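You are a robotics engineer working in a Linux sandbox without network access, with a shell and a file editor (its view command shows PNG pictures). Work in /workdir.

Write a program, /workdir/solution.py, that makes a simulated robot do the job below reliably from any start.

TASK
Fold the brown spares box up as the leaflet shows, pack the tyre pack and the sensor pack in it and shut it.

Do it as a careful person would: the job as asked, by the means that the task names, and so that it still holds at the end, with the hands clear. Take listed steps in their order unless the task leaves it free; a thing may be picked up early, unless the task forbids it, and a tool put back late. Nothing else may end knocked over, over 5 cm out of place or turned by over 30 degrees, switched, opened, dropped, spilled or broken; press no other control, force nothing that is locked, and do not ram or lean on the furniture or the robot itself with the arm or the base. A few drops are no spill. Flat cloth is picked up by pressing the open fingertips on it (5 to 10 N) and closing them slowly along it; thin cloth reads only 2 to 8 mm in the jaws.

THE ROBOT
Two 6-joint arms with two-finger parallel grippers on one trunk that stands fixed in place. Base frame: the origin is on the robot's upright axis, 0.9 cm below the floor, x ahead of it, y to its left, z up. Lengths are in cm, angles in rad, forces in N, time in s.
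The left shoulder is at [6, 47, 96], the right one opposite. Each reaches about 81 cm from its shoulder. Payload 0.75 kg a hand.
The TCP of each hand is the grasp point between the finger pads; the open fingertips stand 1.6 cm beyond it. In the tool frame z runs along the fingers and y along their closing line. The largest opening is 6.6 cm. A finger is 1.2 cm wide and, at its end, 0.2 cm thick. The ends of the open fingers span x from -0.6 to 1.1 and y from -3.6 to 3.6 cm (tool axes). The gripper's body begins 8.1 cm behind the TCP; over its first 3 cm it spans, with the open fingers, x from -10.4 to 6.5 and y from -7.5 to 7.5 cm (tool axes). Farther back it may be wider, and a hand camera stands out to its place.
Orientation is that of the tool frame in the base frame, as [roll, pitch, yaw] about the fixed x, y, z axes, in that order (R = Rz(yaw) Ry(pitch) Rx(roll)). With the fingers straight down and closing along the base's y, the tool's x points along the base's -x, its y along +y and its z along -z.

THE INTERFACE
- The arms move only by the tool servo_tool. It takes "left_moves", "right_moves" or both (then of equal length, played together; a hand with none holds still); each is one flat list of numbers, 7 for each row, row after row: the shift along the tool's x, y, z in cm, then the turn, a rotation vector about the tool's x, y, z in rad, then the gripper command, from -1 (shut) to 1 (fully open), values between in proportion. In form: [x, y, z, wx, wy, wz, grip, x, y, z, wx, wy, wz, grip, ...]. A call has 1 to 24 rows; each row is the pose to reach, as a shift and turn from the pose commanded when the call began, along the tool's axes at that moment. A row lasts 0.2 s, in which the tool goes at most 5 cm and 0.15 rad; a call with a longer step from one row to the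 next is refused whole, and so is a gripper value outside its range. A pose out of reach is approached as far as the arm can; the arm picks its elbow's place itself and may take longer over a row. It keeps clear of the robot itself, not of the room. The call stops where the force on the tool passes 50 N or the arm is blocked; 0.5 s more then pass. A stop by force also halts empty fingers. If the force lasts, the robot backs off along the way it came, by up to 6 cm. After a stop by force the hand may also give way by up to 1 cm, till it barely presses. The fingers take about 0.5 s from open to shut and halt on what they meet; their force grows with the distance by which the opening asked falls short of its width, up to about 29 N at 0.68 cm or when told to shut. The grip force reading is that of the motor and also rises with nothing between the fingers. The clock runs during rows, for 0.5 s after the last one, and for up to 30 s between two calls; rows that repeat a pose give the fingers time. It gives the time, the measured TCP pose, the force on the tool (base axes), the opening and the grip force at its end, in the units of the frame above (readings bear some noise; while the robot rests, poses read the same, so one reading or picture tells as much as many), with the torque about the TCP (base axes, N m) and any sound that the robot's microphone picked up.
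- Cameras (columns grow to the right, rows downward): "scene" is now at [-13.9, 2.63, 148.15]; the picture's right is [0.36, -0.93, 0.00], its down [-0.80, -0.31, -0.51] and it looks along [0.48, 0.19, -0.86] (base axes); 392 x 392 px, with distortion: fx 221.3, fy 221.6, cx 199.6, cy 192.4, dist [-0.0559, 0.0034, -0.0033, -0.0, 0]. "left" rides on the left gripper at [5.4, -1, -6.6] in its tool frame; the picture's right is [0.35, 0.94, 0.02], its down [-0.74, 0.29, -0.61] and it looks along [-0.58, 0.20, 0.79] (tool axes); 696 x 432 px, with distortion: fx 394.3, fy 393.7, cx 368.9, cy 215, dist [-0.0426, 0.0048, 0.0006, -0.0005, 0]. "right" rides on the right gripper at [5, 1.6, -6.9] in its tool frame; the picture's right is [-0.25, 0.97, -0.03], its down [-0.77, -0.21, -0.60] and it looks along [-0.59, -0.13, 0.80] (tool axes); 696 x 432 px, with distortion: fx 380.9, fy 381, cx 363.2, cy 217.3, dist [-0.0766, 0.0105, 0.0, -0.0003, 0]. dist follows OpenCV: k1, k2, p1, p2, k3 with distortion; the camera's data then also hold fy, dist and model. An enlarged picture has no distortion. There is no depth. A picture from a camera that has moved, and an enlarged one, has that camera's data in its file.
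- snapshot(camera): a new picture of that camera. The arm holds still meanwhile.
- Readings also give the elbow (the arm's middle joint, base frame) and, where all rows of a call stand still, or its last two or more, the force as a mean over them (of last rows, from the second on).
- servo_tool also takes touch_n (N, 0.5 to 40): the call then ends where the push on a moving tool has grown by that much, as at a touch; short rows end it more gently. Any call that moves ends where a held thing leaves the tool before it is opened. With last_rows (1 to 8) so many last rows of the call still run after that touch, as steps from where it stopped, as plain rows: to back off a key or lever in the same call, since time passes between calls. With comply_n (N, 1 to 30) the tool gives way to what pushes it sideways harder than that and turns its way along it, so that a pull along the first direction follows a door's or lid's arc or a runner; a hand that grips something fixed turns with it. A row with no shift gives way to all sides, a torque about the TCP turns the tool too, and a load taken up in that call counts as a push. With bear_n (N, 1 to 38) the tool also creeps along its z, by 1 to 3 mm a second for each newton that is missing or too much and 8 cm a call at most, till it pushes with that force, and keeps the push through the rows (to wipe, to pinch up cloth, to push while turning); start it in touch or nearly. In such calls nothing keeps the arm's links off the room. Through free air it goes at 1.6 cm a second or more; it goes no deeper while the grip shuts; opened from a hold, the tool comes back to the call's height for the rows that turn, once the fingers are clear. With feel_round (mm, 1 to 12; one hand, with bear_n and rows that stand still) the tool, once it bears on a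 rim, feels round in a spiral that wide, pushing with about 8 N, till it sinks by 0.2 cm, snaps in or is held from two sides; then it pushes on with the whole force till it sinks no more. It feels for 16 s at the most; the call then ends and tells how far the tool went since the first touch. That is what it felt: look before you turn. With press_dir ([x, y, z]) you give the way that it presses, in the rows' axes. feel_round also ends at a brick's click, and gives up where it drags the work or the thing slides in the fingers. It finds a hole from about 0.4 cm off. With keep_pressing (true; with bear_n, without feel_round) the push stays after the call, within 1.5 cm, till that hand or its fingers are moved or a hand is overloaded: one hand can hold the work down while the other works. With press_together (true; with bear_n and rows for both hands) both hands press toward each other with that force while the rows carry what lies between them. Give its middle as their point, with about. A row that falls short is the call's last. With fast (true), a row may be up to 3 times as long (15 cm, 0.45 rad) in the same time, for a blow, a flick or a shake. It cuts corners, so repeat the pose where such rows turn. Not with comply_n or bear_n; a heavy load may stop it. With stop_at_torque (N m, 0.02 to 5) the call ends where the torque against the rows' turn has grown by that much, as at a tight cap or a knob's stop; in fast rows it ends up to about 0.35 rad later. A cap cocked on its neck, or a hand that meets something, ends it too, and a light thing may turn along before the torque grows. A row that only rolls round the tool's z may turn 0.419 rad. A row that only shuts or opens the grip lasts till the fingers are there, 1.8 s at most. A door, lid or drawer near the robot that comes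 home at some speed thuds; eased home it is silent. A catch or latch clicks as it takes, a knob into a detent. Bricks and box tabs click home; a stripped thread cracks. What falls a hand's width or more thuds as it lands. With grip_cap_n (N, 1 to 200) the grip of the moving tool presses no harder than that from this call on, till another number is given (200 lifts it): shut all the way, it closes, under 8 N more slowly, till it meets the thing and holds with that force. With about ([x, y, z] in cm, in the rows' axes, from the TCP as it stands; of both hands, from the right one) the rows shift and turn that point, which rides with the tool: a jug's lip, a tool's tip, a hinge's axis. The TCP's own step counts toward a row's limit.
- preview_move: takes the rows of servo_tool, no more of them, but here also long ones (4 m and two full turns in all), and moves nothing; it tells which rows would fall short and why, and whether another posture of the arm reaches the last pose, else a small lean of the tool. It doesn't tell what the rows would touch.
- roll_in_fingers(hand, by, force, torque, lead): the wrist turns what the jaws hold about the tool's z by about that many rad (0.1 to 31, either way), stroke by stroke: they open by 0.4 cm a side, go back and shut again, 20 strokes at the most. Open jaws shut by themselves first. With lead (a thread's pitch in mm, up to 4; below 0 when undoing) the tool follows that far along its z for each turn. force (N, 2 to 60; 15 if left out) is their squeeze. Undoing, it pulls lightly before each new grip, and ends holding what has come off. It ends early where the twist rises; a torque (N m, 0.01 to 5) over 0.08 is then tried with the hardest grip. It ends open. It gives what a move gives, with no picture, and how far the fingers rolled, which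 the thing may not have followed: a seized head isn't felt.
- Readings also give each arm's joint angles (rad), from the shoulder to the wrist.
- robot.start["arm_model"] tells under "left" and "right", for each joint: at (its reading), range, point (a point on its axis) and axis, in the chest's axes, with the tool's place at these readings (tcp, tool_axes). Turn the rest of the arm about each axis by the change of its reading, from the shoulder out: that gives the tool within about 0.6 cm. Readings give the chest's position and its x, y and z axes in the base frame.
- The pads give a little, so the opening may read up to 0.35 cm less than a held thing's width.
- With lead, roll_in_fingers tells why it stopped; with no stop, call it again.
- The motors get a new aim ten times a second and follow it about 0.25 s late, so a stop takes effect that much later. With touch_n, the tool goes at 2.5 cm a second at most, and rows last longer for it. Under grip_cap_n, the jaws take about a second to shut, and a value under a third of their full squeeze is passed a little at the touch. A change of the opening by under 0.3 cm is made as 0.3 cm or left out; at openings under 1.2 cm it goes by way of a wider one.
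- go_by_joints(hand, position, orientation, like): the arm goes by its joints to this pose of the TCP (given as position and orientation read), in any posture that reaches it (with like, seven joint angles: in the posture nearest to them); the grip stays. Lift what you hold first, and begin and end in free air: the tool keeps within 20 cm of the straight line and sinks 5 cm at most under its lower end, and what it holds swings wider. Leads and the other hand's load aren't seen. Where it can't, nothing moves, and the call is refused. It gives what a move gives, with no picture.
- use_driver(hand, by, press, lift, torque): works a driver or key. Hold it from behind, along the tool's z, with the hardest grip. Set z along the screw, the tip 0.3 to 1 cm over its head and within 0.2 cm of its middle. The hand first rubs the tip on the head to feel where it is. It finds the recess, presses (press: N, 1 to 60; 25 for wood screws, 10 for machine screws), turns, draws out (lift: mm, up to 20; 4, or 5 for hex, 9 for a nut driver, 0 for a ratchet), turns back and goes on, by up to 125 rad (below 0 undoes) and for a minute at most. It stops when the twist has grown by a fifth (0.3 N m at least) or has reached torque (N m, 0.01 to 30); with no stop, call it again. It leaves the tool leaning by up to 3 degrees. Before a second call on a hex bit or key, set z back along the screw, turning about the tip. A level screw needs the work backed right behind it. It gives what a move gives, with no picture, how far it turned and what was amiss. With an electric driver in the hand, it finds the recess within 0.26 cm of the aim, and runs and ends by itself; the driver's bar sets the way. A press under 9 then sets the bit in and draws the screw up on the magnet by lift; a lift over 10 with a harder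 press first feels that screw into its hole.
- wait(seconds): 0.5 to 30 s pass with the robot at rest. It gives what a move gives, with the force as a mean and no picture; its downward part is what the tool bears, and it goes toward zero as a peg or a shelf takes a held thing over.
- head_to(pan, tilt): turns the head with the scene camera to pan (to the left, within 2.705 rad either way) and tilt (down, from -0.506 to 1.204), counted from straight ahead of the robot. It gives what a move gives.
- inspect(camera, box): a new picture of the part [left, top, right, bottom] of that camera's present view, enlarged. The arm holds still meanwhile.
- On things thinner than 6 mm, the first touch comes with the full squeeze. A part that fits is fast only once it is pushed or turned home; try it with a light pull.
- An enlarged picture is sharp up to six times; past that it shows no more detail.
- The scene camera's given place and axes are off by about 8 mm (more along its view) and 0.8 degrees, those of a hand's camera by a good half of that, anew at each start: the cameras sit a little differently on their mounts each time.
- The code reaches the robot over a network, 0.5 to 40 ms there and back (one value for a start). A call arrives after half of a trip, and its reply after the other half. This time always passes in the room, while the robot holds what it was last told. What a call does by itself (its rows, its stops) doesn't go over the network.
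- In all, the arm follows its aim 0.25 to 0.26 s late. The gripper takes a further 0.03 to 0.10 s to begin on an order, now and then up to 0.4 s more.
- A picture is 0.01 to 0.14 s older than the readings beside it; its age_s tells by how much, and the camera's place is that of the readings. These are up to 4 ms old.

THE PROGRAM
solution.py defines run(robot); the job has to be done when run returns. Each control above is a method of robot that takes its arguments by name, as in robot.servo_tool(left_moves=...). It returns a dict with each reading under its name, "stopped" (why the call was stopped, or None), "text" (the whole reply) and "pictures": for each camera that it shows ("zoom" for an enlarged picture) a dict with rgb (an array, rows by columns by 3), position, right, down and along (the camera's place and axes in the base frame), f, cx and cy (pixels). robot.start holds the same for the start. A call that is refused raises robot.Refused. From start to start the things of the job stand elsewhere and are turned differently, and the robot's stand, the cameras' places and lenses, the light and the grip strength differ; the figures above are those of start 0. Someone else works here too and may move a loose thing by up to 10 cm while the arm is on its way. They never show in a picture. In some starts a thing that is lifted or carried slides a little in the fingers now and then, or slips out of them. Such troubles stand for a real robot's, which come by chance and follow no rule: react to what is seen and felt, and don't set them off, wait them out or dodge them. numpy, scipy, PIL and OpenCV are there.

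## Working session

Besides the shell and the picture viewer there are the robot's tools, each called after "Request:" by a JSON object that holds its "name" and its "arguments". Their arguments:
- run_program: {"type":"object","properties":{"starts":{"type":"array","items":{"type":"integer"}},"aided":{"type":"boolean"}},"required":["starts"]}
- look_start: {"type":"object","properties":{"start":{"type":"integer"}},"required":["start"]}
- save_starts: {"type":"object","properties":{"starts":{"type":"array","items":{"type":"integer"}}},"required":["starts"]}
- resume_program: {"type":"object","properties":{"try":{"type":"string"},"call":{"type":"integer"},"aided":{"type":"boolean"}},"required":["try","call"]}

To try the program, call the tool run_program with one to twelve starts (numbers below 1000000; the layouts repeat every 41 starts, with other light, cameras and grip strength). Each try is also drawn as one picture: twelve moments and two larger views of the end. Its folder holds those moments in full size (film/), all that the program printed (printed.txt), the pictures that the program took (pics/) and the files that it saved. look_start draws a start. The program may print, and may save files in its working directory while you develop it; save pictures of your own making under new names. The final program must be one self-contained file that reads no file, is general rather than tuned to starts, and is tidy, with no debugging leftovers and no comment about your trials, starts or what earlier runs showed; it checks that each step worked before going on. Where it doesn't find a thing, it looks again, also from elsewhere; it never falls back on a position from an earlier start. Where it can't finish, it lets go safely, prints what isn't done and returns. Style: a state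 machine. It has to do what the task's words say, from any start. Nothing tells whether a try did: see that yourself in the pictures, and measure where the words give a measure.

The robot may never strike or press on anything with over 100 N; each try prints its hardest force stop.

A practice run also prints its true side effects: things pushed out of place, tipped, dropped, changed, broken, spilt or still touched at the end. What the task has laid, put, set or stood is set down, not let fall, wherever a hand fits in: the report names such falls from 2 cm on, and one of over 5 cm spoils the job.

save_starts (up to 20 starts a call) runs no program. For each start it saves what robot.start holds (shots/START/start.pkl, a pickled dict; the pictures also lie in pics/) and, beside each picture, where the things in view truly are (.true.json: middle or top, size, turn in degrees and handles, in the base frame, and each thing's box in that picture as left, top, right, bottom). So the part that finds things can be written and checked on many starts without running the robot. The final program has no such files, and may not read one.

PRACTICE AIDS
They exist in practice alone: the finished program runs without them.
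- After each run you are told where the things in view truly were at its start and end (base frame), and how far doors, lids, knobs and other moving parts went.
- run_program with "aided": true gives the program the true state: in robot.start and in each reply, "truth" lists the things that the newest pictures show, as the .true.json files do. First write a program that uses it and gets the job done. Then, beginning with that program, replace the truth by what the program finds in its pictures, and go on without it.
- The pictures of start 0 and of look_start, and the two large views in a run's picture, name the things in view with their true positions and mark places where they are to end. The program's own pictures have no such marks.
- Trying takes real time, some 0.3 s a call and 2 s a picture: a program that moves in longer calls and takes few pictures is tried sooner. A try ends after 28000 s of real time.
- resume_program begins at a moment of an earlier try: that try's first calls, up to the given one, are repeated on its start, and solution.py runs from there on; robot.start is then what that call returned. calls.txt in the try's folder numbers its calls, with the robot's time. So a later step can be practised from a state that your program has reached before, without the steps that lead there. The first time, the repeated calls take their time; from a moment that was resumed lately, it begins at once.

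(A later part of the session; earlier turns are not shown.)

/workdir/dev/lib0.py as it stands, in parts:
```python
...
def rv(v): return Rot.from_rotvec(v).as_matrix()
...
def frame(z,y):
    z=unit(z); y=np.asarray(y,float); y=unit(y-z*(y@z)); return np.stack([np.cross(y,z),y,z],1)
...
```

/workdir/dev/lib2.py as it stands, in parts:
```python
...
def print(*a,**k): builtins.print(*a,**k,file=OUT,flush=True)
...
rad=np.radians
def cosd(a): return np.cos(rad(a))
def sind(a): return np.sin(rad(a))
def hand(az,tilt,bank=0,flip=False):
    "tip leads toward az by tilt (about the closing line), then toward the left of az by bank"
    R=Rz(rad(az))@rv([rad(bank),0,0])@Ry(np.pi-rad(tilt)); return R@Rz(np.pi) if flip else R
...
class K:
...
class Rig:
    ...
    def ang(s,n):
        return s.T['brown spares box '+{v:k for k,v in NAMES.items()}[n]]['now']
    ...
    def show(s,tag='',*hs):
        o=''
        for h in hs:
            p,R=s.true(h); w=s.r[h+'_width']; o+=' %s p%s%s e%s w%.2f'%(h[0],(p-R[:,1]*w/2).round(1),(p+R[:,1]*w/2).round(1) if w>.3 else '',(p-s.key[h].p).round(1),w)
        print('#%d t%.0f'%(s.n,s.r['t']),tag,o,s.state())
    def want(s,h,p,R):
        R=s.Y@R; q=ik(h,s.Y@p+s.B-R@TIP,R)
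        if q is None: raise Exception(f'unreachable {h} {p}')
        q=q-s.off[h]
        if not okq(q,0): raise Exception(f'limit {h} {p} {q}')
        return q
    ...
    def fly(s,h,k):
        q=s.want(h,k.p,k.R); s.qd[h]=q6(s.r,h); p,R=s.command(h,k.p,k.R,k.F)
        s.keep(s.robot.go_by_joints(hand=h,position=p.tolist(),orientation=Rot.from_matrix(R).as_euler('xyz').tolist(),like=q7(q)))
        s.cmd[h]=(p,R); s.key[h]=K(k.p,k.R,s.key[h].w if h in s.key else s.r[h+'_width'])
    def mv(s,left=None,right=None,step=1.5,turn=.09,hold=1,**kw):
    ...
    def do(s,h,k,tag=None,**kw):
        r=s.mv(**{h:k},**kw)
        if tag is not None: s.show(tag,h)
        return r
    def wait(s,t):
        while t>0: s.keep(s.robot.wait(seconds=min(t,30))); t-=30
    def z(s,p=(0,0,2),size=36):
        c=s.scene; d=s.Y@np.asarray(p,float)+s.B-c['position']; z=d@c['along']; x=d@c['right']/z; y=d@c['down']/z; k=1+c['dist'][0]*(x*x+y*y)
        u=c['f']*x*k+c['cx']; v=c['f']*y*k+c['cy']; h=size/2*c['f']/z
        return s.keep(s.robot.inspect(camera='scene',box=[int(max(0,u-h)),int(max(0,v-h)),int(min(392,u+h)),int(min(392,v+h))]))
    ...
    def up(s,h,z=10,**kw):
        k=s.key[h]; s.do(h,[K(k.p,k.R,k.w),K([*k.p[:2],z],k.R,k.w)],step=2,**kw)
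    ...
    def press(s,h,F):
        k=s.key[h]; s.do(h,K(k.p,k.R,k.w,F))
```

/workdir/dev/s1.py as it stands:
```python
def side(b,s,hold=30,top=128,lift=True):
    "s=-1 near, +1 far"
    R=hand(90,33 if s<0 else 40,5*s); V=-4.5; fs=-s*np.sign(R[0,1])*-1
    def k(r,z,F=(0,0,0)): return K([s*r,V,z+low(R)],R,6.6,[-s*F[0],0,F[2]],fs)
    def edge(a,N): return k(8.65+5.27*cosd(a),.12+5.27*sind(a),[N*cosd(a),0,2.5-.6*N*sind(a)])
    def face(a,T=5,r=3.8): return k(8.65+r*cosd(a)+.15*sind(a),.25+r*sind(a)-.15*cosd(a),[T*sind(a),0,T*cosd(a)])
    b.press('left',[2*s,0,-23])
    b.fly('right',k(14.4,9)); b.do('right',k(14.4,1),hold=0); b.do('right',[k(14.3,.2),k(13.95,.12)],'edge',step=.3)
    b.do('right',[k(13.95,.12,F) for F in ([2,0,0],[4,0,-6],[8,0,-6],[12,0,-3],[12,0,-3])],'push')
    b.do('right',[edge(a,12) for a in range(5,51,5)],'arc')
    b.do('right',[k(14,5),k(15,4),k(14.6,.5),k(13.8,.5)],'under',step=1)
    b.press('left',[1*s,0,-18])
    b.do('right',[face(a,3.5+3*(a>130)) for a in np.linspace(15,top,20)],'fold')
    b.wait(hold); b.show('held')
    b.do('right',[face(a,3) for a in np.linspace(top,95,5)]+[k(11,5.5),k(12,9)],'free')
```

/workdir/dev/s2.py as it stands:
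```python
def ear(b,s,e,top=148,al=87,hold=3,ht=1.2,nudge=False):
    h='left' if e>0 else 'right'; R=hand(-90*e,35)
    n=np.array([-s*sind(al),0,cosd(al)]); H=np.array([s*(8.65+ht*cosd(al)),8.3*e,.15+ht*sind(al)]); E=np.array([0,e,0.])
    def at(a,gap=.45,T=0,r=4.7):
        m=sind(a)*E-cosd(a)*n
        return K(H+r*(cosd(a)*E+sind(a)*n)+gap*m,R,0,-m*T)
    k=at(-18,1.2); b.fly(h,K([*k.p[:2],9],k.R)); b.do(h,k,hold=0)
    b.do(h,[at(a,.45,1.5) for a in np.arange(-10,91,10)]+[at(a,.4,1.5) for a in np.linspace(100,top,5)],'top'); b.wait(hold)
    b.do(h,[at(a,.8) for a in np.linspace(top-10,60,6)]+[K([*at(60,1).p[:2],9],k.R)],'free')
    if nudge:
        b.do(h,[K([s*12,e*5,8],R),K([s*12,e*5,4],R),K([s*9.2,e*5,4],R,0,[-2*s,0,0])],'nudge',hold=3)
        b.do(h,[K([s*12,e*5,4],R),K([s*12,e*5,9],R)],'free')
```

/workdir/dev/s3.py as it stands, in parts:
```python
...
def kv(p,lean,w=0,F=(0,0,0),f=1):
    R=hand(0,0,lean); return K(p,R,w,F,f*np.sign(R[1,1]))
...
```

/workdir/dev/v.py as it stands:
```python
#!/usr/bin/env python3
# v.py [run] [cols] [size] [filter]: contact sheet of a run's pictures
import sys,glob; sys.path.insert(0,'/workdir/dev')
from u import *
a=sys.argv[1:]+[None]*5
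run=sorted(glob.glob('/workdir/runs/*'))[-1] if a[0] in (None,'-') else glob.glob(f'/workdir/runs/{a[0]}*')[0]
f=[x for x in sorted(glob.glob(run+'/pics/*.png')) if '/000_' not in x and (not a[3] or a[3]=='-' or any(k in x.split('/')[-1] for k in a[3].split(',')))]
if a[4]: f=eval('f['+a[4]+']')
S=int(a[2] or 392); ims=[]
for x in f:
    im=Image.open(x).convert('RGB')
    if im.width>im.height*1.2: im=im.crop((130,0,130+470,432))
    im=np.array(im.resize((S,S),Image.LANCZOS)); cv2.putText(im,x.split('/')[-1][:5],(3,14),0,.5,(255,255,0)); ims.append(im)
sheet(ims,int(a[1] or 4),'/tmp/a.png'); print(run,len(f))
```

```bash
cd /workdir/dev && ./o | sed 's/RBE=[0-9]* LBE=[0-9]* //'; python3 v.py - 1 700 - -1:
```

```text
#7 t234 pinch  r p[ 0.2 -8.7  1.5][ 0.2 -7.8  1.5] e[ 0.2 -0.1  0.3] w0.92 RS=90 LS=90 RFE=90 LFE=90 FW=90 WT=69 IW=110 |box [0.  0.  0.1] 0 0
#8 t235 open  r p[  0.2 -10.1   1.3][ 0.2 -6.5  1.1] e[ 0.2 -0.1  0. ] w3.53 RS=90 LS=90 RFE=90 LFE=90 FW=90 WT=70 IW=109 |box [0.  0.  0.1] 0 0
#9 t237 pinch  r p[ 0.2 -8.8  1.2][ 0.2 -8.   1.2] e[ 0.2 -0.2 -0. ] w0.82 RS=90 LS=90 RFE=90 LFE=90 FW=90 WT=70 IW=110 |box [0.  0.  0.1] 0 0
#10 t238 open  r p[  0.2 -10.2   1.3][ 0.2 -6.6  1.1] e[ 0.2 -0.2  0. ] w3.53 RS=90 LS=90 RFE=90 LFE=90 FW=90 WT=70 IW=109 |box [0.  0.  0.1] 0 0
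#11 t240 pinch  r p[ 0.3 -8.8  1.2][ 0.3 -8.   1.2] e[ 0.3 -0.2 -0. ] w0.82 RS=90 LS=90 RFE=90 LFE=90 FW=90 WT=70 IW=110 |box [0.  0.  0.1] 0 0
#12 t241 open  r p[  0.2 -10.1   1.3][ 0.2 -6.6  1.1] e[ 0.2 -0.2 -0. ] w3.53 RS=90 LS=90 RFE=90 LFE=90 FW=90 WT=70 IW=109 |box [0.  0.  0.1] 0 0
#13 t243 pinch  r p[ 0.2 -8.8  1.3][ 0.2 -8.   1.3] e[ 0.2 -0.2  0.1] w0.82 RS=90 LS=90 RFE=90 LFE=90 FW=90 WT=70 IW=110 |box [0.  0.  0.1] 0 0
#14 t244 open  r p[  0.2 -10.1   1.4][ 0.2 -6.6  1.2] e[ 0.2 -0.2  0.1] w3.53 RS=90 LS=90 RFE=90 LFE=90 FW=90 WT=70 IW=109 |box [0.  0.  0.1] 0 0
#17 t249 end  RS=90 LS=90 RFE=90 LFE=90 FW=90 WT=70 IW=109 |box [ 0.1 -0.   0.1] 0 0
/workdir/runs/036_start18 1
```

```bash
cd /workdir/dev && tail -1 ../runs/036_start18/calls.txt; cat > r.py <<'EOF'
def run(robot):
    b=Rig(robot); h='right'; R=hand(90,12)
    b.fly(h,K([0,-8.15,9],R)); b.do(h,K([0,-8.15,7],R))
    for N in (0,3,6,10,15,20):
        r=b.do(h,K([0,-8.15,5.8],R,0,[0,0,-N]),'N%d'%N,step=.4)
    print(r['text'][:1500])
    b.up(h); b.z((0,-7,2),22); b.show('end')
EOF
./mk s1.py s2.py s3.py r.py
```

```text
116 248.9 s inspect
```

Request:
{"name": "resume_program", "arguments": {"try": "036_start18", "call": 116, "aided": true}}

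```text
start 18: the program ran to its end; ended at 260 s after 11 calls; force stops 0; side effects: none; picture: runs/037_start18/film.png
truly, at the start (base frame, cm): brown spares box middle [39.9, 3.4, 74.7], turned 6.0 degrees; tyre pack middle [34.4, -36.0, 75.5], turned -93.0 degrees; brown spares box inside top [39.8, 3.5, 74.9], turned 6.0 degrees; sensor pack middle [40.4, -24.4, 75.4], turned 104.0 degrees; brown spares box back wall middle [38.7, 14.6, 74.7], turned to -0.0 degrees (shut 90.0, open 0.0); brown spares box left side middle [28.6, 2.2, 74.7], turned to 0.0 degrees (shut 90.0, open 0.0); brown spares box left back ear middle [27.5, 13.4, 74.7], turned to 0.0 degrees (shut 90.0, open 0.0); brown spares box right side middle [51.1, 4.5, 74.7], turned to -0.0 degrees (shut 90.0, open 0.0); brown spares box front wall middle [41.0, -7.9, 74.7], turned to -0.0 degrees (shut 90.0, open 0.0); brown spares box left front ear middle [29.8, -9.0, 74.7], turned to -0.0 degrees (shut 90.0, open 0.0); brown spares box right back ear middle [49.9, 15.7, 74.7], turned to 0.0 degrees (shut 90.0, open 0.0); brown spares box lid middle [37.6, 25.4, 74.7], turned to 0.0 degrees (shut 90.0, open 0.0); brown spares box left lid wing middle [27.4, 24.7, 74.7], turned to 0.0 degrees (shut 90.0, open 0.0); brown spares box wall top middle [41.3, -10.9, 74.7], turned to -0.0 degrees (shut 90.0, open 0.0); brown spares box inner wall middle [41.6, -13.8, 74.7], turned to -0.0 degrees (shut 90.0, open 0.0); brown spares box right front ear middle [52.2, -6.7, 74.7], turned to -0.0 degrees (shut 90.0, open 0.0)
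truly, at the end (base frame, cm): brown spares box middle [40.2, 3.4, 74.7], turned 6.0 degrees; tyre pack middle [34.4, -36.0, 75.5], turned -93.0 degrees; brown spares box inside top [40.2, 3.5, 74.9], turned 6.0 degrees; sensor pack middle [40.4, -24.4, 75.4], turned 104.0 degrees; brown spares box wall top middle [41.0, -4.9, 80.1], turned to 70.0 degrees (shut 90.0, open 0.0); brown spares box inner wall middle [41.0, -4.5, 77.6], turned to 108.0 degrees (shut 90.0, open 0.0); brown spares box front wall middle [41.1, -5.3, 77.4], turned to 89.7 degrees (shut 90.0, open 0.0); brown spares box left front ear middle [35.3, -5.5, 77.4], turned to 89.6 degrees (shut 90.0, open 0.0); brown spares box left back ear middle [33.5, 11.6, 77.4], turned to 78.9 degrees (shut 90.0, open 0.0); brown spares box left side middle [31.6, 2.5, 77.4], turned to 89.7 degrees (shut 90.0, open 0.0); brown spares box right side middle [48.8, 4.3, 77.4], turned to 89.4 degrees (shut 90.0, open 0.0); brown spares box back wall middle [39.0, 14.6, 74.7], turned to -0.1 degrees (shut 90.0, open 0.0); brown spares box lid middle [37.9, 25.4, 74.7], turned to 0.0 degrees (shut 90.0, open 0.0); brown spares box left lid wing middle [27.7, 24.7, 74.7], turned to 0.0 degrees (shut 90.0, open 0.0); brown spares box right lid wing middle [48.1, 26.8, 74.7], turned to 0.0 degrees (shut 90.0, open 0.0); brown spares box lid flap middle [36.8, 35.7, 74.7], turned to 0.0 degrees (shut 90.0, open 0.0)
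truly, parts that move: brown spares box back wall turns from 90 (shut) to 0 (open) degrees: -0 at the start, -0.1 to 0.1 on the way, -0.1 at the end; brown spares box left side turns from 90 (shut) to 0 (open) degrees: 0 at the start, 0 to 90 on the way, 89.7 at the end; brown spares box left back ear turns from 90 (shut) to 0 (open) degrees: 0 at the start, 0 to 82.4 on the way, 78.9 at the end; brown spares box right side turns from 90 (shut) to 0 (open) degrees: -0 at the start, -0 to 89.9 on the way, 89.4 at the end; brown spares box front wall turns from 90 (shut) to 0 (open) degrees: -0 at the start, -0 to 90.5 on the way, 89.7 at the end; brown spares box left front ear turns from 90 (shut) to 0 (open) degrees: -0 at the start, -0 to 89.6 on the way, 89.6 at the end; brown spares box right back ear turns from 90 (shut) to 0 (open) degrees: 0 at the start, 0 to 80.5 on the way, 80.5 at the end; brown spares box lid turns from 90 (shut) to 0 (open) degrees: 0 at the start, -0.1 to 0 on the way, 0 at the end
```

```bash
cd /workdir/dev && ./o | sed 's/RBE=[0-9]* LBE=[0-9]* //' | cut -c1-200; python3 v.py - 1 600 - -1:
```

```text
#4 t253 N0  r p[ 0.  -8.1  6. ] e[0.  0.  0.2] w0.00 RS=90 LS=90 FW=90 WT=70 IW=109 |box [0.  0.  0.1] 0 0
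#5 t254 N3  r p[-0.2 -8.2  5.6] e[-0.2 -0.1 -0.2] w0.00 RS=90 LS=90 FW=90 WT=70 IW=108 |box [0.  0.  0.1] 0 0
#6 t255 N6  r p[-0.2 -8.2  5.6] e[-0.2 -0.1 -0.2] w0.00 RS=90 LS=90 FW=90 WT=70 IW=108 |box [0.  0.  0.1] 0 0
#7 t256 N10  r p[-0.1 -8.3  5.6] e[-0.1 -0.1 -0.2] w0.00 RS=90 LS=90 FW=90 WT=70 IW=108 |box [0.  0.  0.1] 0 0
#8 t257 N15  r p[-0.1 -8.3  5.7] e[-0.1 -0.1 -0.1] w0.00 RS=89 LS=90 FW=90 WT=70 IW=108 |box [0.  0.  0.1] 0 0
#9 t258 N20  r p[-0.1 -8.2  5.7] e[-0.1 -0.1 -0.1] w0.00 RS=89 LS=90 FW=90 WT=70 IW=108 |box [0.  0.  0.1] 0 0
t: 257.9
left_position: [40.38, 8.11, 86.19]
left_orientation: [-3.126, 0.719, 1.899]
left_force: [-2.0, 1.3, -6.1]
left_moment: [0.0, -0.15, 0.05]
left_width: 0.0
left_grasp_force: 24.7
left_joint angles: [0.714, 0.421, 0.0, 1.869, 1.049, 0.41, -1.428]
left_elbow: [19.4, 35.42, 120.99]
right_position: [40.75, -4.7, 81.85]
right_orientation: [-3.123, 0.204, -1.445]
right_force: [-5.0, -5.8, 22.1]
right_moment: [0.19, -0.02, -0.05]
right_width: 0.0
right_grasp_force: 23.0
right_joint angles: [0.831, 0.738, 0.0, 1.271, 0.169, 0.99, -0.948]
right_elbow: [22.59, -28.81, 114.2]
right joints allow a turn about the tool's z of: [4.014, -2.094]
chest position: [-0.01, 0.03, 96.0]
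chest axes: [[1.0, 0.0, 0.0003], [0.0, 1.0, -0.0001], [-0.0003, 0.0001, 1.0]]
head pan, tilt: [-0.094, 0.916]
#11 t260 end  RS=89 LS=90 LFE=90 LBE=79 FW=90 WT=70 IW=108 |box [0.  0.  0.1] 0 0
/workdir/runs/037_start18 1
```

View /tmp/a.png

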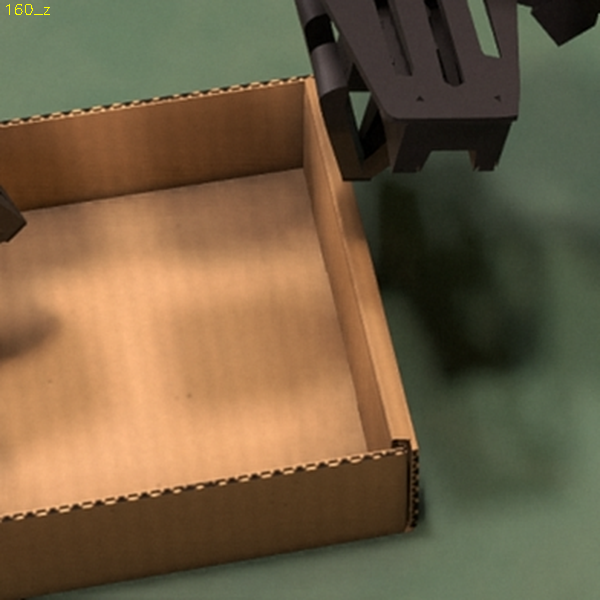

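```bash
cd /workdir/dev && cat > r.py <<'EOF'
def run(robot):
    b=Rig(robot); h='right'; R=hand(0,0,0)
    def st(): print('     ',[b.ang(n) for n in ('FW','WT','IW')],b.r['right_grasp_force'],b.r['right_force'],b.r.get('sound'))
    b.fly(h,K([0,-8.3,11],R))
    for cap in (4,8,14,200):
        b.do(h,[K([0,-8.3,8],R,3),K([0,-8.3,2.6],R,3)])
        b.do(h,K([0,-8.3,2.6],R,0),'cap%d'%cap,grip_cap_n=cap,hold=8); st()
        b.do(h,[K([0,-8.3,2.6],R,0,[0,0,-12]),K([0,-8.3,1.5],R,0,[0,0,-12])],'down',step=.3); st()
        b.do(h,[K([0,-8.3,2.6],R,0),K([0,-8.3,2.6],R,3)],'open',hold=3); st()
    b.up(h); b.show('end')
EOF
./mk s1.py s2.py s3.py r.py
```

```text
(no output)
```

Request:
{"name": "resume_program", "arguments": {"try": "036_start18", "call": 116, "aided": true}}

```text
start 18: the program ran to its end; ended at 289 s after 19 calls; force stops 0; side effects: none; picture: runs/038_start18/film.png
truly, at the start (base frame, cm): brown spares box middle [39.9, 3.4, 74.7], turned 6.0 degrees; tyre pack middle [34.4, -36.0, 75.5], turned -93.0 degrees; brown spares box inside top [39.8, 3.5, 74.9], turned 6.0 degrees; sensor pack middle [40.4, -24.4, 75.4], turned 104.0 degrees; brown spares box back wall middle [38.7, 14.6, 74.7], turned to -0.0 degrees (shut 90.0, open 0.0); brown spares box left side middle [28.6, 2.2, 74.7], turned to 0.0 degrees (shut 90.0, open 0.0); brown spares box left back ear middle [27.5, 13.4, 74.7], turned to 0.0 degrees (shut 90.0, open 0.0); brown spares box right side middle [51.1, 4.5, 74.7], turned to -0.0 degrees (shut 90.0, open 0.0); brown spares box front wall middle [41.0, -7.9, 74.7], turned to -0.0 degrees (shut 90.0, open 0.0); brown spares box left front ear middle [29.8, -9.0, 74.7], turned to -0.0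 degrees (shut 90.0, open 0.0); brown spares box right back ear middle [49.9, 15.7, 74.7], turned to 0.0 degrees (shut 90.0, open 0.0); brown spares box lid middle [37.6, 25.4, 74.7], turned to 0.0 degrees (shut 90.0, open 0.0); brown spares box left lid wing middle [27.4, 24.7, 74.7], turned to 0.0 degrees (shut 90.0, open 0.0); brown spares box wall top middle [41.3, -10.9, 74.7], turned to -0.0 degrees (shut 90.0, open 0.0); brown spares box inner wall middle [41.6, -13.8, 74.7], turned to -0.0 degrees (shut 90.0, open 0.0); brown spares box right front ear middle [52.2, -6.7, 74.7], turned to -0.0 degrees (shut 90.0, open 0.0)
truly, at the end (base frame, cm): brown spares box middle [40.2, 3.1, 74.7], turned 6.0 degrees; tyre pack middle [34.4, -36.0, 75.5], turned -93.0 degrees; brown spares box inside top [40.2, 3.3, 74.9], turned 6.0 degrees; sensor pack middle [40.4, -24.4, 75.4], turned 104.0 degrees; brown spares box wall top middle [41.1, -5.2, 80.1], turned to 82.0 degrees (shut 90.0, open 0.0); brown spares box inner wall middle [41.0, -4.8, 77.5], turned to 97.1 degrees (shut 90.0, open 0.0); brown spares box front wall middle [41.1, -5.5, 77.4], turned to 89.5 degrees (shut 90.0, open 0.0); brown spares box right front ear middle [46.8, -4.5, 77.4], turned to 89.6 degrees (shut 90.0, open 0.0); brown spares box left front ear middle [35.4, -5.8, 77.4], turned to 89.6 degrees (shut 90.0, open 0.0); brown spares box right back ear middle [45.0, 12.5, 77.4], turned to 80.3 degrees (shut 90.0, open 0.0); brown spares box left back ear middle [33.5, 11.4, 77.4], turned to 78.9 degrees (shut 90.0, open 0.0); brown spares box left side middle [31.6, 2.2, 77.4], turned to 89.7 degrees (shut 90.0, open 0.0); brown spares box right side middle [48.8, 4.1, 77.4],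 turned to 89.5 degrees (shut 90.0, open 0.0); brown spares box back wall middle [39.0, 14.4, 74.7], turned to -0.0 degrees (shut 90.0, open 0.0); brown spares box lid middle [37.8, 25.1, 74.7], turned to 0.0 degrees (shut 90.0, open 0.0); brown spares box left lid wing middle [27.6, 24.4, 74.7], turned to 0.0 degrees (shut 90.0, open 0.0)
truly, parts that move: brown spares box back wall turns from 90 (shut) to 0 (open) degrees: -0 at the start, -0.1 to 0.1 on the way, -0 at the end; brown spares box left side turns from 90 (shut) to 0 (open) degrees: 0 at the start, 0 to 89.8 on the way, 89.7 at the end; brown spares box left back ear turns from 90 (shut) to 0 (open) degrees: 0 at the start, 0 to 78.9 on the way, 78.9 at the end; brown spares box right side turns from 90 (shut) to 0 (open) degrees: -0 at the start, -0 to 89.5 on the way, 89.5 at the end; brown spares box front wall turns from 90 (shut) to 0 (open) degrees: -0 at the start, -0 to 90.1 on the way, 89.5 at the end; brown spares box left front ear turns from 90 (shut) to 0 (open) degrees: -0 at the start, -0 to 89.7 on the way, 89.6 at the end; brown spares box right back ear turns from 90 (shut) to 0 (open) degrees: 0 at the start, 0 to 80.5 on the way, 80.3 at the end; brown spares box lid turns from 90 (shut) to 0 (open) degrees: 0 at the start, -0.1 to 0.1 on the way, 0 at the end
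```

```bash
cd /workdir/dev && ./o | sed 's/RBE=[0-9]* LBE=[0-9]* //' | cut -c1-200
```

```text
#4 t255 cap4  r p[-0.1 -8.8  2.5][-0.1 -8.   2.5] e[-0.1 -0.1 -0.1] w0.86 RS=90 LS=90 RFE=90 LFE=90 FW=90 WT=70 IW=110 |box [-0.  -0.1  0.1] 0 0
      [90.0, 69.9, 110.2] 12.1 [-1.9, -1.0, 2.9] None
  MSG ['heard: click, click']
#5 t257 down  r p[-0.2 -8.8  2.3][-0.2 -8.   2.3] e[-0.2 -0.1  0.8] w0.89 RS=90 LS=90 RFE=90 LFE=90 FW=90 WT=81 IW=100 |box [-0.  -0.1  0.1] 0 0
      [90.1, 80.6, 99.8] 12.5 [-4.9, -5.2, 25.5] None
#6 t259 open  r p[-0.1 -9.8  2.5][-0.1 -6.8  2.5] e[-0.1  0.  -0.1] w2.97 RS=90 LS=90 RFE=90 LFE=90 FW=90 WT=81 IW=98 |box [-0.  -0.1  0.1] 0 0
      [89.5, 80.7, 98.4] 0.1 [-4.2, -4.7, -4.9] None
#8 t265 cap8  r p[ 0.3 -8.8  2.7][ 0.3 -8.   2.7] e[ 0.3 -0.1  0.1] w0.86 RS=90 LS=90 RFE=90 LFE=90 FW=90 WT=81 IW=99 |box [0.  0.  0.1] 0 0
      [89.7, 81.1, 99.3] 15.5 [5.5, 8.0, 5.6] None
#9 t267 down  r p[ 0.3 -8.8  2.7][ 0.3 -7.9  2.7] e[ 0.3 -0.   1.2] w0.86 RS=90 LS=90 RFE=90 LFE=90 FW=90 WT=81 IW=99 |box [0.  0.  0.1] 0 0
      [90.1, 81.2, 99.3] 15.6 [0.6, 1.0, 27.4] None
#10 t269 open  r p[ 0.2 -9.8  2.9][ 0.2 -6.9  2.9] e[ 0.2 -0.1  0.3] w2.97 RS=90 LS=90 RFE=90 LFE=90 FW=90 WT=81 IW=98 |box [0.  0.  0.1] 0 0
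      [89.5, 81.2, 97.9] 0.1 [-0.6, -1.1, -3.4] None
#12 t275 cap14  r p[ 0.2 -8.9  2.5][ 0.2 -8.   2.5] e[ 0.2 -0.1 -0.1] w0.86 RS=90 LS=90 RFE=90 LFE=90 FW=90 WT=82 IW=99 |box [-0.1 -0.1  0.1] 0 0
      [89.6, 81.8, 98.6] 14.2 [-5.4, -6.5, 2.8] None
#13 t277 down  r p[ 0.3 -8.9  2.5][ 0.3 -8.   2.5] e[ 0.3 -0.2  1. ] w0.89 RS=90 LS=90 RFE=90 LFE=90 FW=90 WT=82 IW=99 |box [-0.1 -0.1  0.1] 0 0
      [89.7, 81.9, 98.6] 14.8 [0.0, 0.9, 24.0] None
#14 t279 open  r p[ 0.4 -9.9  2.7][ 0.4 -6.9  2.7] e[ 0.4 -0.1  0.1] w2.97 RS=90 LS=90 RFE=90 LFE=90 FW=90 WT=82 IW=97 |box [-0.1 -0.1  0.1] 0 0
      [89.5, 81.8, 97.3] 0.1 [3.9, 6.1, -4.0] None
#16 t284 cap200  r p[ 0.  -9.   2.8][ 0.  -8.2  2.8] e[ 0.  -0.3  0.2] w0.82 RS=90 LS=90 RFE=90 LFE=90 FW=90 WT=82 IW=98 |box [-0.  -0.3  0.1] 0 0
      [89.7, 82.1, 98.3] 31.9 [-0.4, -1.8, 3.7] None
#17 t285 down  r p[ 0.1 -9.   2.8][ 0.1 -8.2  2.8] e[ 0.1 -0.3  1.3] w0.82 RS=90 LS=90 RFE=90 LFE=90 FW=90 WT=82 IW=98 |box [-0.  -0.3  0.1] 0 0
      [89.9, 82.1, 98.3] 32.5 [-7.8, -9.9, 28.7] None
#18 t287 open  r p[ 0.3 -9.9  2.9][ 0.2 -6.9  2.9] e[ 0.2 -0.1  0.3] w3.04 RS=90 LS=90 RFE=90 LFE=90 FW=90 WT=82 IW=97 |box [-0.  -0.3  0.1] 0 0
      [89.5, 82.0, 97.1] 0.0 [-5.6, -7.7, -1.8] None
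#19 t289 end  RS=90 LS=90 RFE=90 LFE=90 FW=90 WT=82 IW=97 |box [-0.  -0.3  0.1] 0 0
```

```bash
cd /workdir/dev && tail -1 ../runs/038_start18/calls.txt
cat > s4.py <<'EOF'
def db(a): return np.array([0,cosd(a),sind(a)])
BH=np.array([0,8.65,.15]); LH=np.array([0,30.2,.15])
def tl(p,lean,F=(0,0,0),w=6.6): return kv(p,-lean,w,F,1)
def grab(b,N=15):
    h='right'; R=hand(0,0,0)
    b.fly(h,K([0,-8.3,10],R)); b.do(h,[K([0,-8.3,8],R,3.5),K([0,-8.3,2],R,3.5)],hold=0)
    b.do(h,K([0,-8.3,2],R,0),hold=3,grip_cap_n=200); b.press(h,[0,3,-N])
def flap(b,top=160):
    h='left'; L=8
    b.fly(h,tl([0,35.1,9],L)); b.do(h,tl([0,35.1,1.2],L),hold=0); b.do(h,[tl([0,35,.1],L),tl([0,35,.1],L,[0,0,-4])],step=.3)
    b.do(h,[tl([0,34.5,.1],L,F) for F in ([0,-3,-4],[0,-7,-4],[0,-11,-3],[0,-11,-2])],'push')
    b.do(h,[tl(LH+4.3*db(t),L,11*-db(.8*t)+[0,0,2]) for t in np.arange(5,41,6)],'arc')
    b.do(h,[tl(LH+4.3*db(t),L,9*-db(.8*t)+[0,0,2]) for t in np.arange(41,78,6)],'arc'); b.wait(1)
    b.do(h,[tl([0,33,4.8],L),tl([0,35,3.6],L),tl([0,35,1],L),tl([0,34,1],L)],'off')
    b.do(h,[tl(LH+3*db(t)+.2*db(t-90),L,3*db(t+90)) for t in np.linspace(25,70,5)],'70')
    b.do(h,[tl(LH+3*db(t)+.2*db(t-90),L,3.5*db(t+90)) for t in np.linspace(80,top,9)],'crease'); b.wait(5); b.z((0,22,3))
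    b.do(h,[tl(LH+3*db(t)+.4*db(t-90),L) for t in np.linspace(top,60,5)]+[tl([0,32,1.2],L)],'off')
def back(b):
    h='left'; L=8
    b.do(h,[tl([0,31,.8],L),tl([0,30.9,.1],L),tl([0,30.9,.1],L,[0,0,-4])],'table',step=.3)
    b.do(h,[tl([0,30.35,.1],L,F) for F in ([0,-3,-4],[0,-6,-3],[0,-6,-1])],'push')
    b.do(h,[tl(BH+r*db(a),l,[0,-f,1]) for a,r,l,f in ((2,21.7,8,6),(5,21.6,14,5),(10,21.4,28,3),(16,21.2,44,2))],'16'); b.z((0,16,6),44)
    b.do(h,[tl(BH+r*db(a),l,[0,-f,1]) for a,r,l,f in ((22,21,58,1),(30,20,62,1),(38,18.5,62,1))],'38'); b.z((0,16,6),44)
    b.do(h,[tl(BH+18*db(a),60,db(a+90)) for a in np.arange(46,79,8)],'78')
    b.do(h,[tl(BH+18*db(a),60,db(a+90)) for a in np.arange(86,111,8)],'110'); b.wait(10); b.z((0,10,8),44)
    b.do(h,[tl(BH+17*db(a),60) for a in np.arange(100,39,-10)]+[tl(BH+26*db(38),60)],'off',step=2.5); b.z((0,10,8),44)
def lidframe(b):
    a=b.ang('BW'); t=a+b.ang('LID'); return BH+5.3*db(a),t
def twist(b,s,top=115):
    h='left'; O,t=lidframe(b); ax=db(t); H=O+12*ax+[8.2*s,0,0]; n=db(t+90)
    def at(a,w,back=0):
        Q=rv(-s*ax*rad(a)); R=frame(-ax,-n)
        return K(H+Q@[2.3*s,0,0]+back*ax,Q@R,w)
    b.fly(h,at(0,5,10)); b.do(h,[at(0,5,8),at(0,5)],'in'); b.do(h,at(0,0),'grip',hold=3); b.z((0,10,8),44)
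    b.do(h,[at(a,0) for a in np.linspace(8,top,14)],'twist',turn=.14); b.wait(3); b.z((0,10,8),44)
    b.do(h,[at(a,0) for a in np.linspace(top,70,5)]+[at(65,2.5),at(65,2.5),at(65,2.5,10)],'out',turn=.14)
EOF
cat > r.py <<'EOF'
def run(robot):
    b=Rig(robot); b.fly('left',K([0,20,13],hand(-60,10)))
    grab(b); flap(b); back(b); b.up('left',24)
    twist(b,-1); twist(b,1); b.z((0,10,8),44)
EOF
./mk s1.py s2.py s3.py s4.py r.py
```

```text
135 289.1 s servo_tool
```

Request:
{"name": "resume_program", "arguments": {"try": "038_start18", "call": 135, "aided": true}}

```text
start 18: the program crashed; ended at 355 s after 34 calls; force stops 2, the hardest at 83 N; side effects: spares box front is still touched; spares box inner is still touched; picture: runs/039_start18/film.png
truly, at the start (base frame, cm): brown spares box middle [39.9, 3.4, 74.7], turned 6.0 degrees; tyre pack middle [34.4, -36.0, 75.5], turned -93.0 degrees; brown spares box inside top [39.8, 3.5, 74.9], turned 6.0 degrees; sensor pack middle [40.4, -24.4, 75.4], turned 104.0 degrees; brown spares box back wall middle [38.7, 14.6, 74.7], turned to -0.0 degrees (shut 90.0, open 0.0); brown spares box left side middle [28.6, 2.2, 74.7], turned to 0.0 degrees (shut 90.0, open 0.0); brown spares box left back ear middle [27.5, 13.4, 74.7], turned to 0.0 degrees (shut 90.0, open 0.0); brown spares box right side middle [51.1, 4.5, 74.7], turned to -0.0 degrees (shut 90.0, open 0.0); brown spares box front wall middle [41.0, -7.9, 74.7], turned to -0.0 degrees (shut 90.0, open 0.0); brown spares box left front ear middle [29.8, -9.0, 74.7], turned to -0.0 degrees (shut 90.0, open 0.0); brown spares box right back ear middle [49.9, 15.7, 74.7], turned to 0.0 degrees (shut 90.0, open 0.0);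 brown spares box lid middle [37.6, 25.4, 74.7], turned to 0.0 degrees (shut 90.0, open 0.0); brown spares box left lid wing middle [27.4, 24.7, 74.7], turned to 0.0 degrees (shut 90.0, open 0.0); brown spares box wall top middle [41.3, -10.9, 74.7], turned to -0.0 degrees (shut 90.0, open 0.0); brown spares box inner wall middle [41.6, -13.8, 74.7], turned to -0.0 degrees (shut 90.0, open 0.0); brown spares box right front ear middle [52.2, -6.7, 74.7], turned to -0.0 degrees (shut 90.0, open 0.0)
truly, at the end (base frame, cm): brown spares box middle [40.2, 2.9, 74.7], turned 6.0 degrees; tyre pack middle [34.4, -36.0, 75.5], turned -93.0 degrees; brown spares box inside top [40.2, 3.1, 74.9], turned 6.0 degrees; sensor pack middle [40.4, -24.4, 75.4], turned 104.0 degrees; brown spares box inner wall middle [41.1, -5.1, 77.5], turned to 97.4 degrees (shut 90.0, open 0.0); brown spares box front wall middle [41.1, -5.7, 77.4], turned to 90.0 degrees (shut 90.0, open 0.0); brown spares box wall top middle [41.1, -5.4, 80.1], turned to 83.1 degrees (shut 90.0, open 0.0); brown spares box right front ear middle [46.8, -4.8, 77.4], turned to 89.6 degrees (shut 90.0, open 0.0); brown spares box left front ear middle [35.4, -6.0, 77.4], turned to 89.6 degrees (shut 90.0, open 0.0); brown spares box lid flap middle [36.9, 35.2, 74.7], turned to 0.0 degrees (shut 90.0, open 0.0); brown spares box right side middle [48.9, 3.8, 77.4], turned to 89.5 degrees (shut 90.0, open 0.0); brown spares box left side middle [31.6, 2.0, 77.4], turned to 89.7 degrees (shut 90.0, open 0.0); brown spares box lid middle [38.0, 24.9, 74.7], turned to -0.0 degrees (shut 90.0, open 0.0); brown spares box left lid wing middle [27.7, 24.2, 74.7], turned to 0.0 degrees (shut 90.0, open 0.0); brown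 spares box right back ear middle [45.1, 12.3, 77.4], turned to 80.3 degrees (shut 90.0, open 0.0); brown spares box left back ear middle [33.6, 11.1, 77.4], turned to 78.9 degrees (shut 90.0, open 0.0)
truly, parts that move: brown spares box back wall turns from 90 (shut) to 0 (open) degrees: -0 at the start, -0.1 to 0.1 on the way, -0 at the end; brown spares box left side turns from 90 (shut) to 0 (open) degrees: 0 at the start, 0 to 89.8 on the way, 89.7 at the end; brown spares box left back ear turns from 90 (shut) to 0 (open) degrees: 0 at the start, 0 to 78.9 on the way, 78.9 at the end; brown spares box right side turns from 90 (shut) to 0 (open) degrees: -0 at the start, -0 to 89.5 on the way, 89.5 at the end; brown spares box front wall turns from 90 (shut) to 0 (open) degrees: -0 at the start, -0 to 90.4 on the way, 90 at the end; brown spares box left front ear turns from 90 (shut) to 0 (open) degrees: -0 at the start, -0 to 90 on the way, 89.6 at the end; brown spares box right back ear turns from 90 (shut) to 0 (open) degrees: 0 at the start, 0 to 80.3 on the way, 80.3 at the end; brown spares box lid turns from 90 (shut) to 0 (open) degrees: 0 at the start, -0.1 to 10.2 on the way, -0 at the end
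Traceback (most recent call last):
  File "solution.py", line 308, in run
    twist(b,-1); twist(b,1); b.z((0,10,8),44)
    ~~~~~^^^^^^
  File "solution.py", line 302, in twist
    b.fly(h,at(0,5,10)); b.do(h,[at(0,5,8),at(0,5)],'in'); b.do(h,at(0,0),'grip',hold=3); b.z((0,10,8),44)
                         ~~~~^^^^^^^^^^^^^^^^^^^^^^^^^^^^
  File "solution.py", line 186, in do
    r=s.mv(**{h:k},**kw)
  File "solution.py", line 177, in mv
    if 'held thing' not in r['stopped']: raise Exception(r['stopped'])
                                         ^^^^^^^^^^^^^^^^^^^^^^^^^^^^^
Exception: stopped in row 5 (left hand): the force on the tool passed its limit at 50 N (the readings are from after the stop); the commanded pose is now the measured one
```

```bash
cd /workdir/dev && cat > o2 <<'EOF'
#!/bin/bash
/workdir/dev/o | sed -E 's/(RS|LS|RFE|LFE|FW|WT|IW|RBE|LBE)=[0-9]* //g' | cut -c1-220
EOF
chmod +x o2; ./o2; python3 v.py - 4 330 zoom
```

```text
#10 t302 push  l p[-0.3 28.2  0.8][-0.3 34.8 -0. ] e[-0.3  0.3 -0.2] w6.60 |box [-0.  -0.1  0.1] 0 0
#11 t304 arc  l p[-0.3 28.   3.1][-0.3 34.5  2.3] e[-0.3  0.8 -0.4] w6.60 LID=6 |box [-0.  -0.1  0.1] 0 0
#12 t306 arc  l p[ 0.  27.7  4.3][-0.2 34.3  3.6] e[-0.1  3.1 -0.9] w6.60 LID=10 |box [-0.  -0.2  0.1] 0 0
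#14 t310 off  l p[-0.3 27.6  1.8][-0.3 34.1  0.9] e[-0.3  0.1 -0.1] w6.60 FL=1 |box [-0.  -0.2  0.1] 0 0
#15 t312 70  l p[-0.2 24.4  4. ][-0.2 30.9  3. ] e[-0.2 -0.5  0.1] w6.60 FL=1 |box [-0.  -0.2  0.1] 0 0
#16 t314 crease  l p[-0.4 20.9  1.8][-0.4 27.5  0.9] e[-0.4  0.  -0.5] w6.60 FL=1 |box [-0.  -0.2  0.1] 0 0
#19 t322 off  l p[-0.2 25.5  2.1][-0.1 32.   1.2] e[-0.1  0.   0. ] w6.60 FL=1 |box [-0.  -0.2  0.1] 0 0
#20 t324 table  l p[-0.  24.4  1.1][ 0.  31.   0.2] e[0.  0.1 0.1] w6.60 |box [-0.  -0.2  0.1] 0 0
#21 t325 push  l p[-0.4 22.6  1.4][-0.3 29.1  0.4] e[-0.3 -1.3  0.3] w6.60 |box [-0.  -0.2  0.1] 0 0
#22 t328 16  l p[-0.3 24.  10.6][-0.3 28.7  6. ] e[-0.3 -0.3  0. ] w6.60 |box [-0.  -0.2  0.1] 0 0
#24 t330 38  l p[-0.  20.  17.7][-0.  23.  11.8] e[-0.  -0.2  0.3] w6.60 |box [-0.  -0.2  0.1] 0 0
#26 t333 78  l p[-0.1  8.9 23.4][-0.1 12.2 17.7] e[-0.1 -0.2 -0. ] w6.60 |box [-0.  -0.2  0.1] 0 0
#27 t335 110  l p[-0.3 -0.8 22.8][-0.3  2.5 17.1] e[-0.3  0.   0. ] w6.60 |box [-0.  -0.2  0.1] 0 0
#30 t350 off  l p[-0.3 25.8 22. ][-0.3 29.1 16.2] e[-0.3 -0.1  0.1] w6.60 |box [-0.  -0.2  0.1] 0 0
  MSG ['stops so far: 1, the hardest at 83 N', 'stopped (left hand): the force on the tool passed its limit at 83 N (the readings are from after the stop); the commanded pose is now the measured one']
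  MSG ['stops so far: 2, the hardest at 83 N', 'stopped in row 5 (left hand): the force on the tool passed its limit at 50 N (the readings are from after the stop); the commanded pose is now the measured one']
/workdir/runs/039_start18 5
```

```bash
cd /workdir/dev && python3 - <<'EOF'
s=open('lib2.py').read()
s=s.replace("    def want(s,h,p,R):\n","""    def want(s,h,p,R):
        lo=min((p+R@c)[2] for c in ([6.5,0,-8.3],[-10.4,2,-9.7],[-10.4,-2,-9.7],[1.5,7.5,-9.7],[1.5,-7.5,-9.7],[-1.5,7.5,-9.7],[-1.5,-7.5,-9.7]))
        if lo<.8: raise Exception(f'body too low {h} {p} {lo}')
""")
s=s.replace("        s.cmd[h]=(p,R); s.key[h]=K(k.p,k.R,s.key[h].w","        if s.r['stopped']: raise Exception(s.r['stopped'])\n        s.cmd[h]=(p,R); s.key[h]=K(k.p,k.R,s.key[h].w")
open('lib2.py','w').write(s)
s=open('s4.py').read()
i=s.index("def flap"); j=s.index("def lidframe")
s=s[:i]+'''def back(b):
    h='left'; L=8
    b.fly(h,tl([0,35.1,9],L)); b.do(h,tl([0,35.1,1.2],L),hold=0); b.do(h,[tl([0,35,.1],L),tl([0,35,.1],L,[0,0,-4])],step=.3)
    b.do(h,[tl([0,34.5,.1],L,F) for F in ([0,-3,-4],[0,-7,-3],[0,-7,-1])],'push')
    b.do(h,[tl(BH+r*db(a),l,[0,-f,1]) for a,r,l,f in ((2,25.85,8,7),(5,25.8,14,6),(9,25.6,28,4),(14,25.4,44,3))],'14'); b.z((0,16,6),44)
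    b.do(h,[tl(BH+r*db(a),l,[0,-f,1]) for a,r,l,f in ((19,25.2,58,2),(26,24.2,64,1),(34,22.8,64,1))],'34'); b.z((0,16,6),44)
    assert b.ang('BW')+b.ang('LID')>20
    b.do(h,[tl(BH+22.5*db(a),60,db(a+90)) for a in np.arange(42,79,8)],'78',step=2.5)
    b.do(h,[tl(BH+22.5*db(a),55,db(a+90)) for a in np.arange(84,101,8)],'100',step=2.5); b.wait(10); b.z((0,10,8),44)
    b.do(h,[tl(BH+22.5*db(a),60) for a in np.arange(90,34,-10)]+[tl(BH+29*db(36),60),tl([0,30,28],40)],'off',step=2.5); b.z((0,10,8),44)
def flap(b):
    h='left'; O,t=lidframe(b); assert t>35; a0=b.ang('BW'); l0=b.ang('LID')
    def at(a,f,w,out=0): return kv(BH+5.3*db(a)+16.25*db(a+l0)+(1.2+out)*db(a+l0+f),a+l0+f-90,w,f=0)
    b.fly(h,at(a0,0,5,7)); b.do(h,[at(a0,0,5,5),at(a0,0,5)],'in'); b.do(h,at(a0,0,0),'grip',hold=3)
    b.do(h,[at(a0+(12-a0)*x,112*x,0) for x in np.linspace(.1,1,10)],'fold',turn=.12); b.wait(5); b.z((0,16,6),44)
    b.do(h,[at(12+(a0-12)*x,112-50*x,0) for x in np.linspace(.1,1,6)]+[at(a0,62,3),at(a0,62,3),at(a0,62,3,7)],'out',turn=.12)
'''+s[j:]
s=s.replace("ax=db(t); H=","assert t>35; ax=db(t); H=")
open('s4.py','w').write(s)
EOF
cat > r.py <<'EOF'
def run(robot):
    b=Rig(robot); b.fly('left',K([0,20,13],hand(-60,10)))
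    grab(b,10); back(b)
    twist(b,-1); twist(b,1); b.z((0,10,8),44); flap(b); b.z((0,10,8),44); b.show('end')
EOF
./mk s1.py s2.py s3.py s4.py r.py
```

```text
(no output)
```

Request:
{"name": "resume_program", "arguments": {"try": "038_start18", "call": 135, "aided": true}}

```text
start 18: the program crashed; ended at 307 s after 14 calls; force stops 0; side effects: spares box front is still touched; spares box inner is still touched; picture: runs/040_start18/film.png
truly, at the start (base frame, cm): brown spares box middle [39.9, 3.4, 74.7], turned 6.0 degrees; tyre pack middle [34.4, -36.0, 75.5], turned -93.0 degrees; brown spares box inside top [39.8, 3.5, 74.9], turned 6.0 degrees; sensor pack middle [40.4, -24.4, 75.4], turned 104.0 degrees; brown spares box back wall middle [38.7, 14.6, 74.7], turned to -0.0 degrees (shut 90.0, open 0.0); brown spares box left side middle [28.6, 2.2, 74.7], turned to 0.0 degrees (shut 90.0, open 0.0); brown spares box left back ear middle [27.5, 13.4, 74.7], turned to 0.0 degrees (shut 90.0, open 0.0); brown spares box right side middle [51.1, 4.5, 74.7], turned to -0.0 degrees (shut 90.0, open 0.0); brown spares box front wall middle [41.0, -7.9, 74.7], turned to -0.0 degrees (shut 90.0, open 0.0); brown spares box left front ear middle [29.8, -9.0, 74.7], turned to -0.0 degrees (shut 90.0, open 0.0); brown spares box right back ear middle [49.9, 15.7, 74.7], turned to 0.0 degrees (shut 90.0, open 0.0); brown spares box lid middle [37.6, 25.4, 74.7], turned to 0.0 degrees (shut 90.0, open 0.0); brown spares box left lid wing middle [27.4, 24.7, 74.7], turned to 0.0 degrees (shut 90.0, open 0.0); brown spares box wall top middle [41.3, -10.9, 74.7], turned to -0.0 degrees (shut 90.0, open 0.0); brown spares box inner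 wall middle [41.6, -13.8, 74.7], turned to -0.0 degrees (shut 90.0, open 0.0); brown spares box right front ear middle [52.2, -6.7, 74.7], turned to -0.0 degrees (shut 90.0, open 0.0)
truly, at the end (base frame, cm): brown spares box middle [40.3, 3.0, 74.7], turned 6.0 degrees; tyre pack middle [34.4, -36.0, 75.5], turned -93.0 degrees; brown spares box inside top [40.3, 3.2, 74.9], turned 6.0 degrees; sensor pack middle [40.4, -24.4, 75.4], turned 104.0 degrees; brown spares box inner wall middle [41.1, -5.0, 77.5], turned to 97.9 degrees (shut 90.0, open 0.0); brown spares box front wall middle [41.1, -5.6, 77.4], turned to 90.1 degrees (shut 90.0, open 0.0); brown spares box wall top middle [41.1, -5.3, 80.1], turned to 82.6 degrees (shut 90.0, open 0.0); brown spares box right front ear middle [46.8, -4.7, 77.4], turned to 89.7 degrees (shut 90.0, open 0.0); brown spares box left front ear middle [35.4, -5.9, 77.4], turned to 89.7 degrees (shut 90.0, open 0.0); brown spares box right side middle [48.9, 3.8, 77.4], turned to 89.5 degrees (shut 90.0, open 0.0); brown spares box left side middle [31.7, 2.2, 77.4], turned to 89.7 degrees (shut 90.0, open 0.0); brown spares box lid middle [38.1, 25.0, 74.7], turned to 0.0 degrees (shut 90.0, open 0.0); brown spares box lid flap middle [37.1, 35.3, 74.7], turned to 0.5 degrees (shut 90.0, open 0.0); brown spares box right back ear middle [45.2, 12.3, 77.4], turned to 80.3 degrees (shut 90.0, open 0.0); brown spares box left back ear middle [33.7, 11.3, 77.4], turned to 78.9 degrees (shut 90.0, open 0.0); brown spares box back wall middle [39.2, 14.3, 74.7], turned to -0.0 degrees (shut 90.0, open 0.0)
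truly, parts that move: brown spares box back wall turns from 90 (shut) to 0 (open) degrees: -0 at the start, -0 to 3.1 on the way, -0 at the end; brown spares box left side turns from 90 (shut) to 0 (open) degrees: 0 at the start, 0 to 89.7 on the way, 89.7 at the end; brown spares box left back ear turns from 90 (shut) to 0 (open) degrees: 0 at the start, 0 to 78.9 on the way, 78.9 at the end; brown spares box right side turns from 90 (shut) to 0 (open) degrees: -0 at the start, -0 to 89.5 on the way, 89.5 at the end; brown spares box front wall turns from 90 (shut) to 0 (open) degrees: -0 at the start, -0 to 90.1 on the way, 90.1 at the end; brown spares box left front ear turns from 90 (shut) to 0 (open) degrees: -0 at the start, -0 to 89.7 on the way, 89.7 at the end; brown spares box right back ear turns from 90 (shut) to 0 (open) degrees: 0 at the start, 0 to 80.3 on the way, 80.3 at the end; brown spares box lid turns from 90 (shut) to 0 (open) degrees: 0 at the start, 0 to 12.8 on the way, 0 at the end
Traceback (most recent call last):
  File "solution.py", line 307, in run
    grab(b,10); back(b)
                ~~~~^^^
  File "solution.py", line 285, in back
    assert b.ang('BW')+b.ang('LID')>20
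           ^^^^^^^^^^^^^^^^^^^^^^^^^^^
AssertionError
```

```bash
cd /workdir/dev && ./o2; python3 v.py - 4 330 zoom
```

```text
#10 t302 push  l p[-0.3 28.2  0.9][-0.4 34.7 -0. ] e[-0.3  0.2 -0.1] w6.60 |box [-0.  -0.1  0.1] 0 0
#11 t305 14  l p[ 0.1 29.1 10.9][ 0.1 33.9  6.3] e[ 0.1  0.6 -0. ] w6.60 BW=3 LID=13 FL=4 |box [ 0.1 -0.1  0.1] 0 0
#13 t307 34  l p[-0.  24.5 19.3][-0.  27.3 13.3] e[-0.  -0.2  0.4] w6.60 FL=0 |box [ 0.1 -0.1  0.1] 0 0
/workdir/runs/040_start18 2
```

```bash
cd /workdir/dev && python3 - <<'EOF'
s=open('s4.py').read()
i=s.index("    b.do(h,[tl(BH+r*db(a),l,[0,-f,1]) for a,r,l,f in ((2,"); j=s.index("def flap")
s=s[:i]+'''    b.do(h,[tl(BH+r*db(a),L,-f*db(a)+[0,0,1]) for a,r,f in ((2,25.8,7),(5,25.6,6),(10,25.3,5),(16,25.1,4),(22,25,3))],'22')
    b.do(h,[tl(BH+25*db(a),L,-3*db(a)) for a in range(28,47,6)],'46',step=2)
    b.do(h,[tl(BH+25*db(a),L,-3*db(a)) for a in range(52,71,6)],'70',step=2); b.z((0,16,6),44)
    R=hand(-90,55)
    b.do(h,[tl(BH+25.5*db(55),L),tl(BH+29*db(45),L),K(BH+30*db(25),R),K(BH+28*db(8),R),K(BH+22.5*db(8),R)],'under',step=3,turn=.14); b.z((0,16,6),44)
    assert b.ang('BW')+b.ang('LID')>12
    b.do(h,[K(BH+22.5*db(a),R,0,db(a+90)) for a in np.arange(14,79,8)],'78',step=2.5)
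    b.do(h,[K(BH+21*db(a),R,0,db(a+90)) for a in np.arange(86,113,8)],'110',step=2.5); b.wait(10); b.z((0,10,8),44)
    b.do(h,[K(BH+22.5*db(a),R) for a in np.arange(100,34,-10)]+[K(BH+29*db(36),R),K([0,30,28],R)],'off',step=2.5); b.z((0,10,8),44)
'''+s[j:]
open('s4.py','w').write(s)
EOF
./mk s1.py s2.py s3.py s4.py r.py
```

```text
(no output)
```

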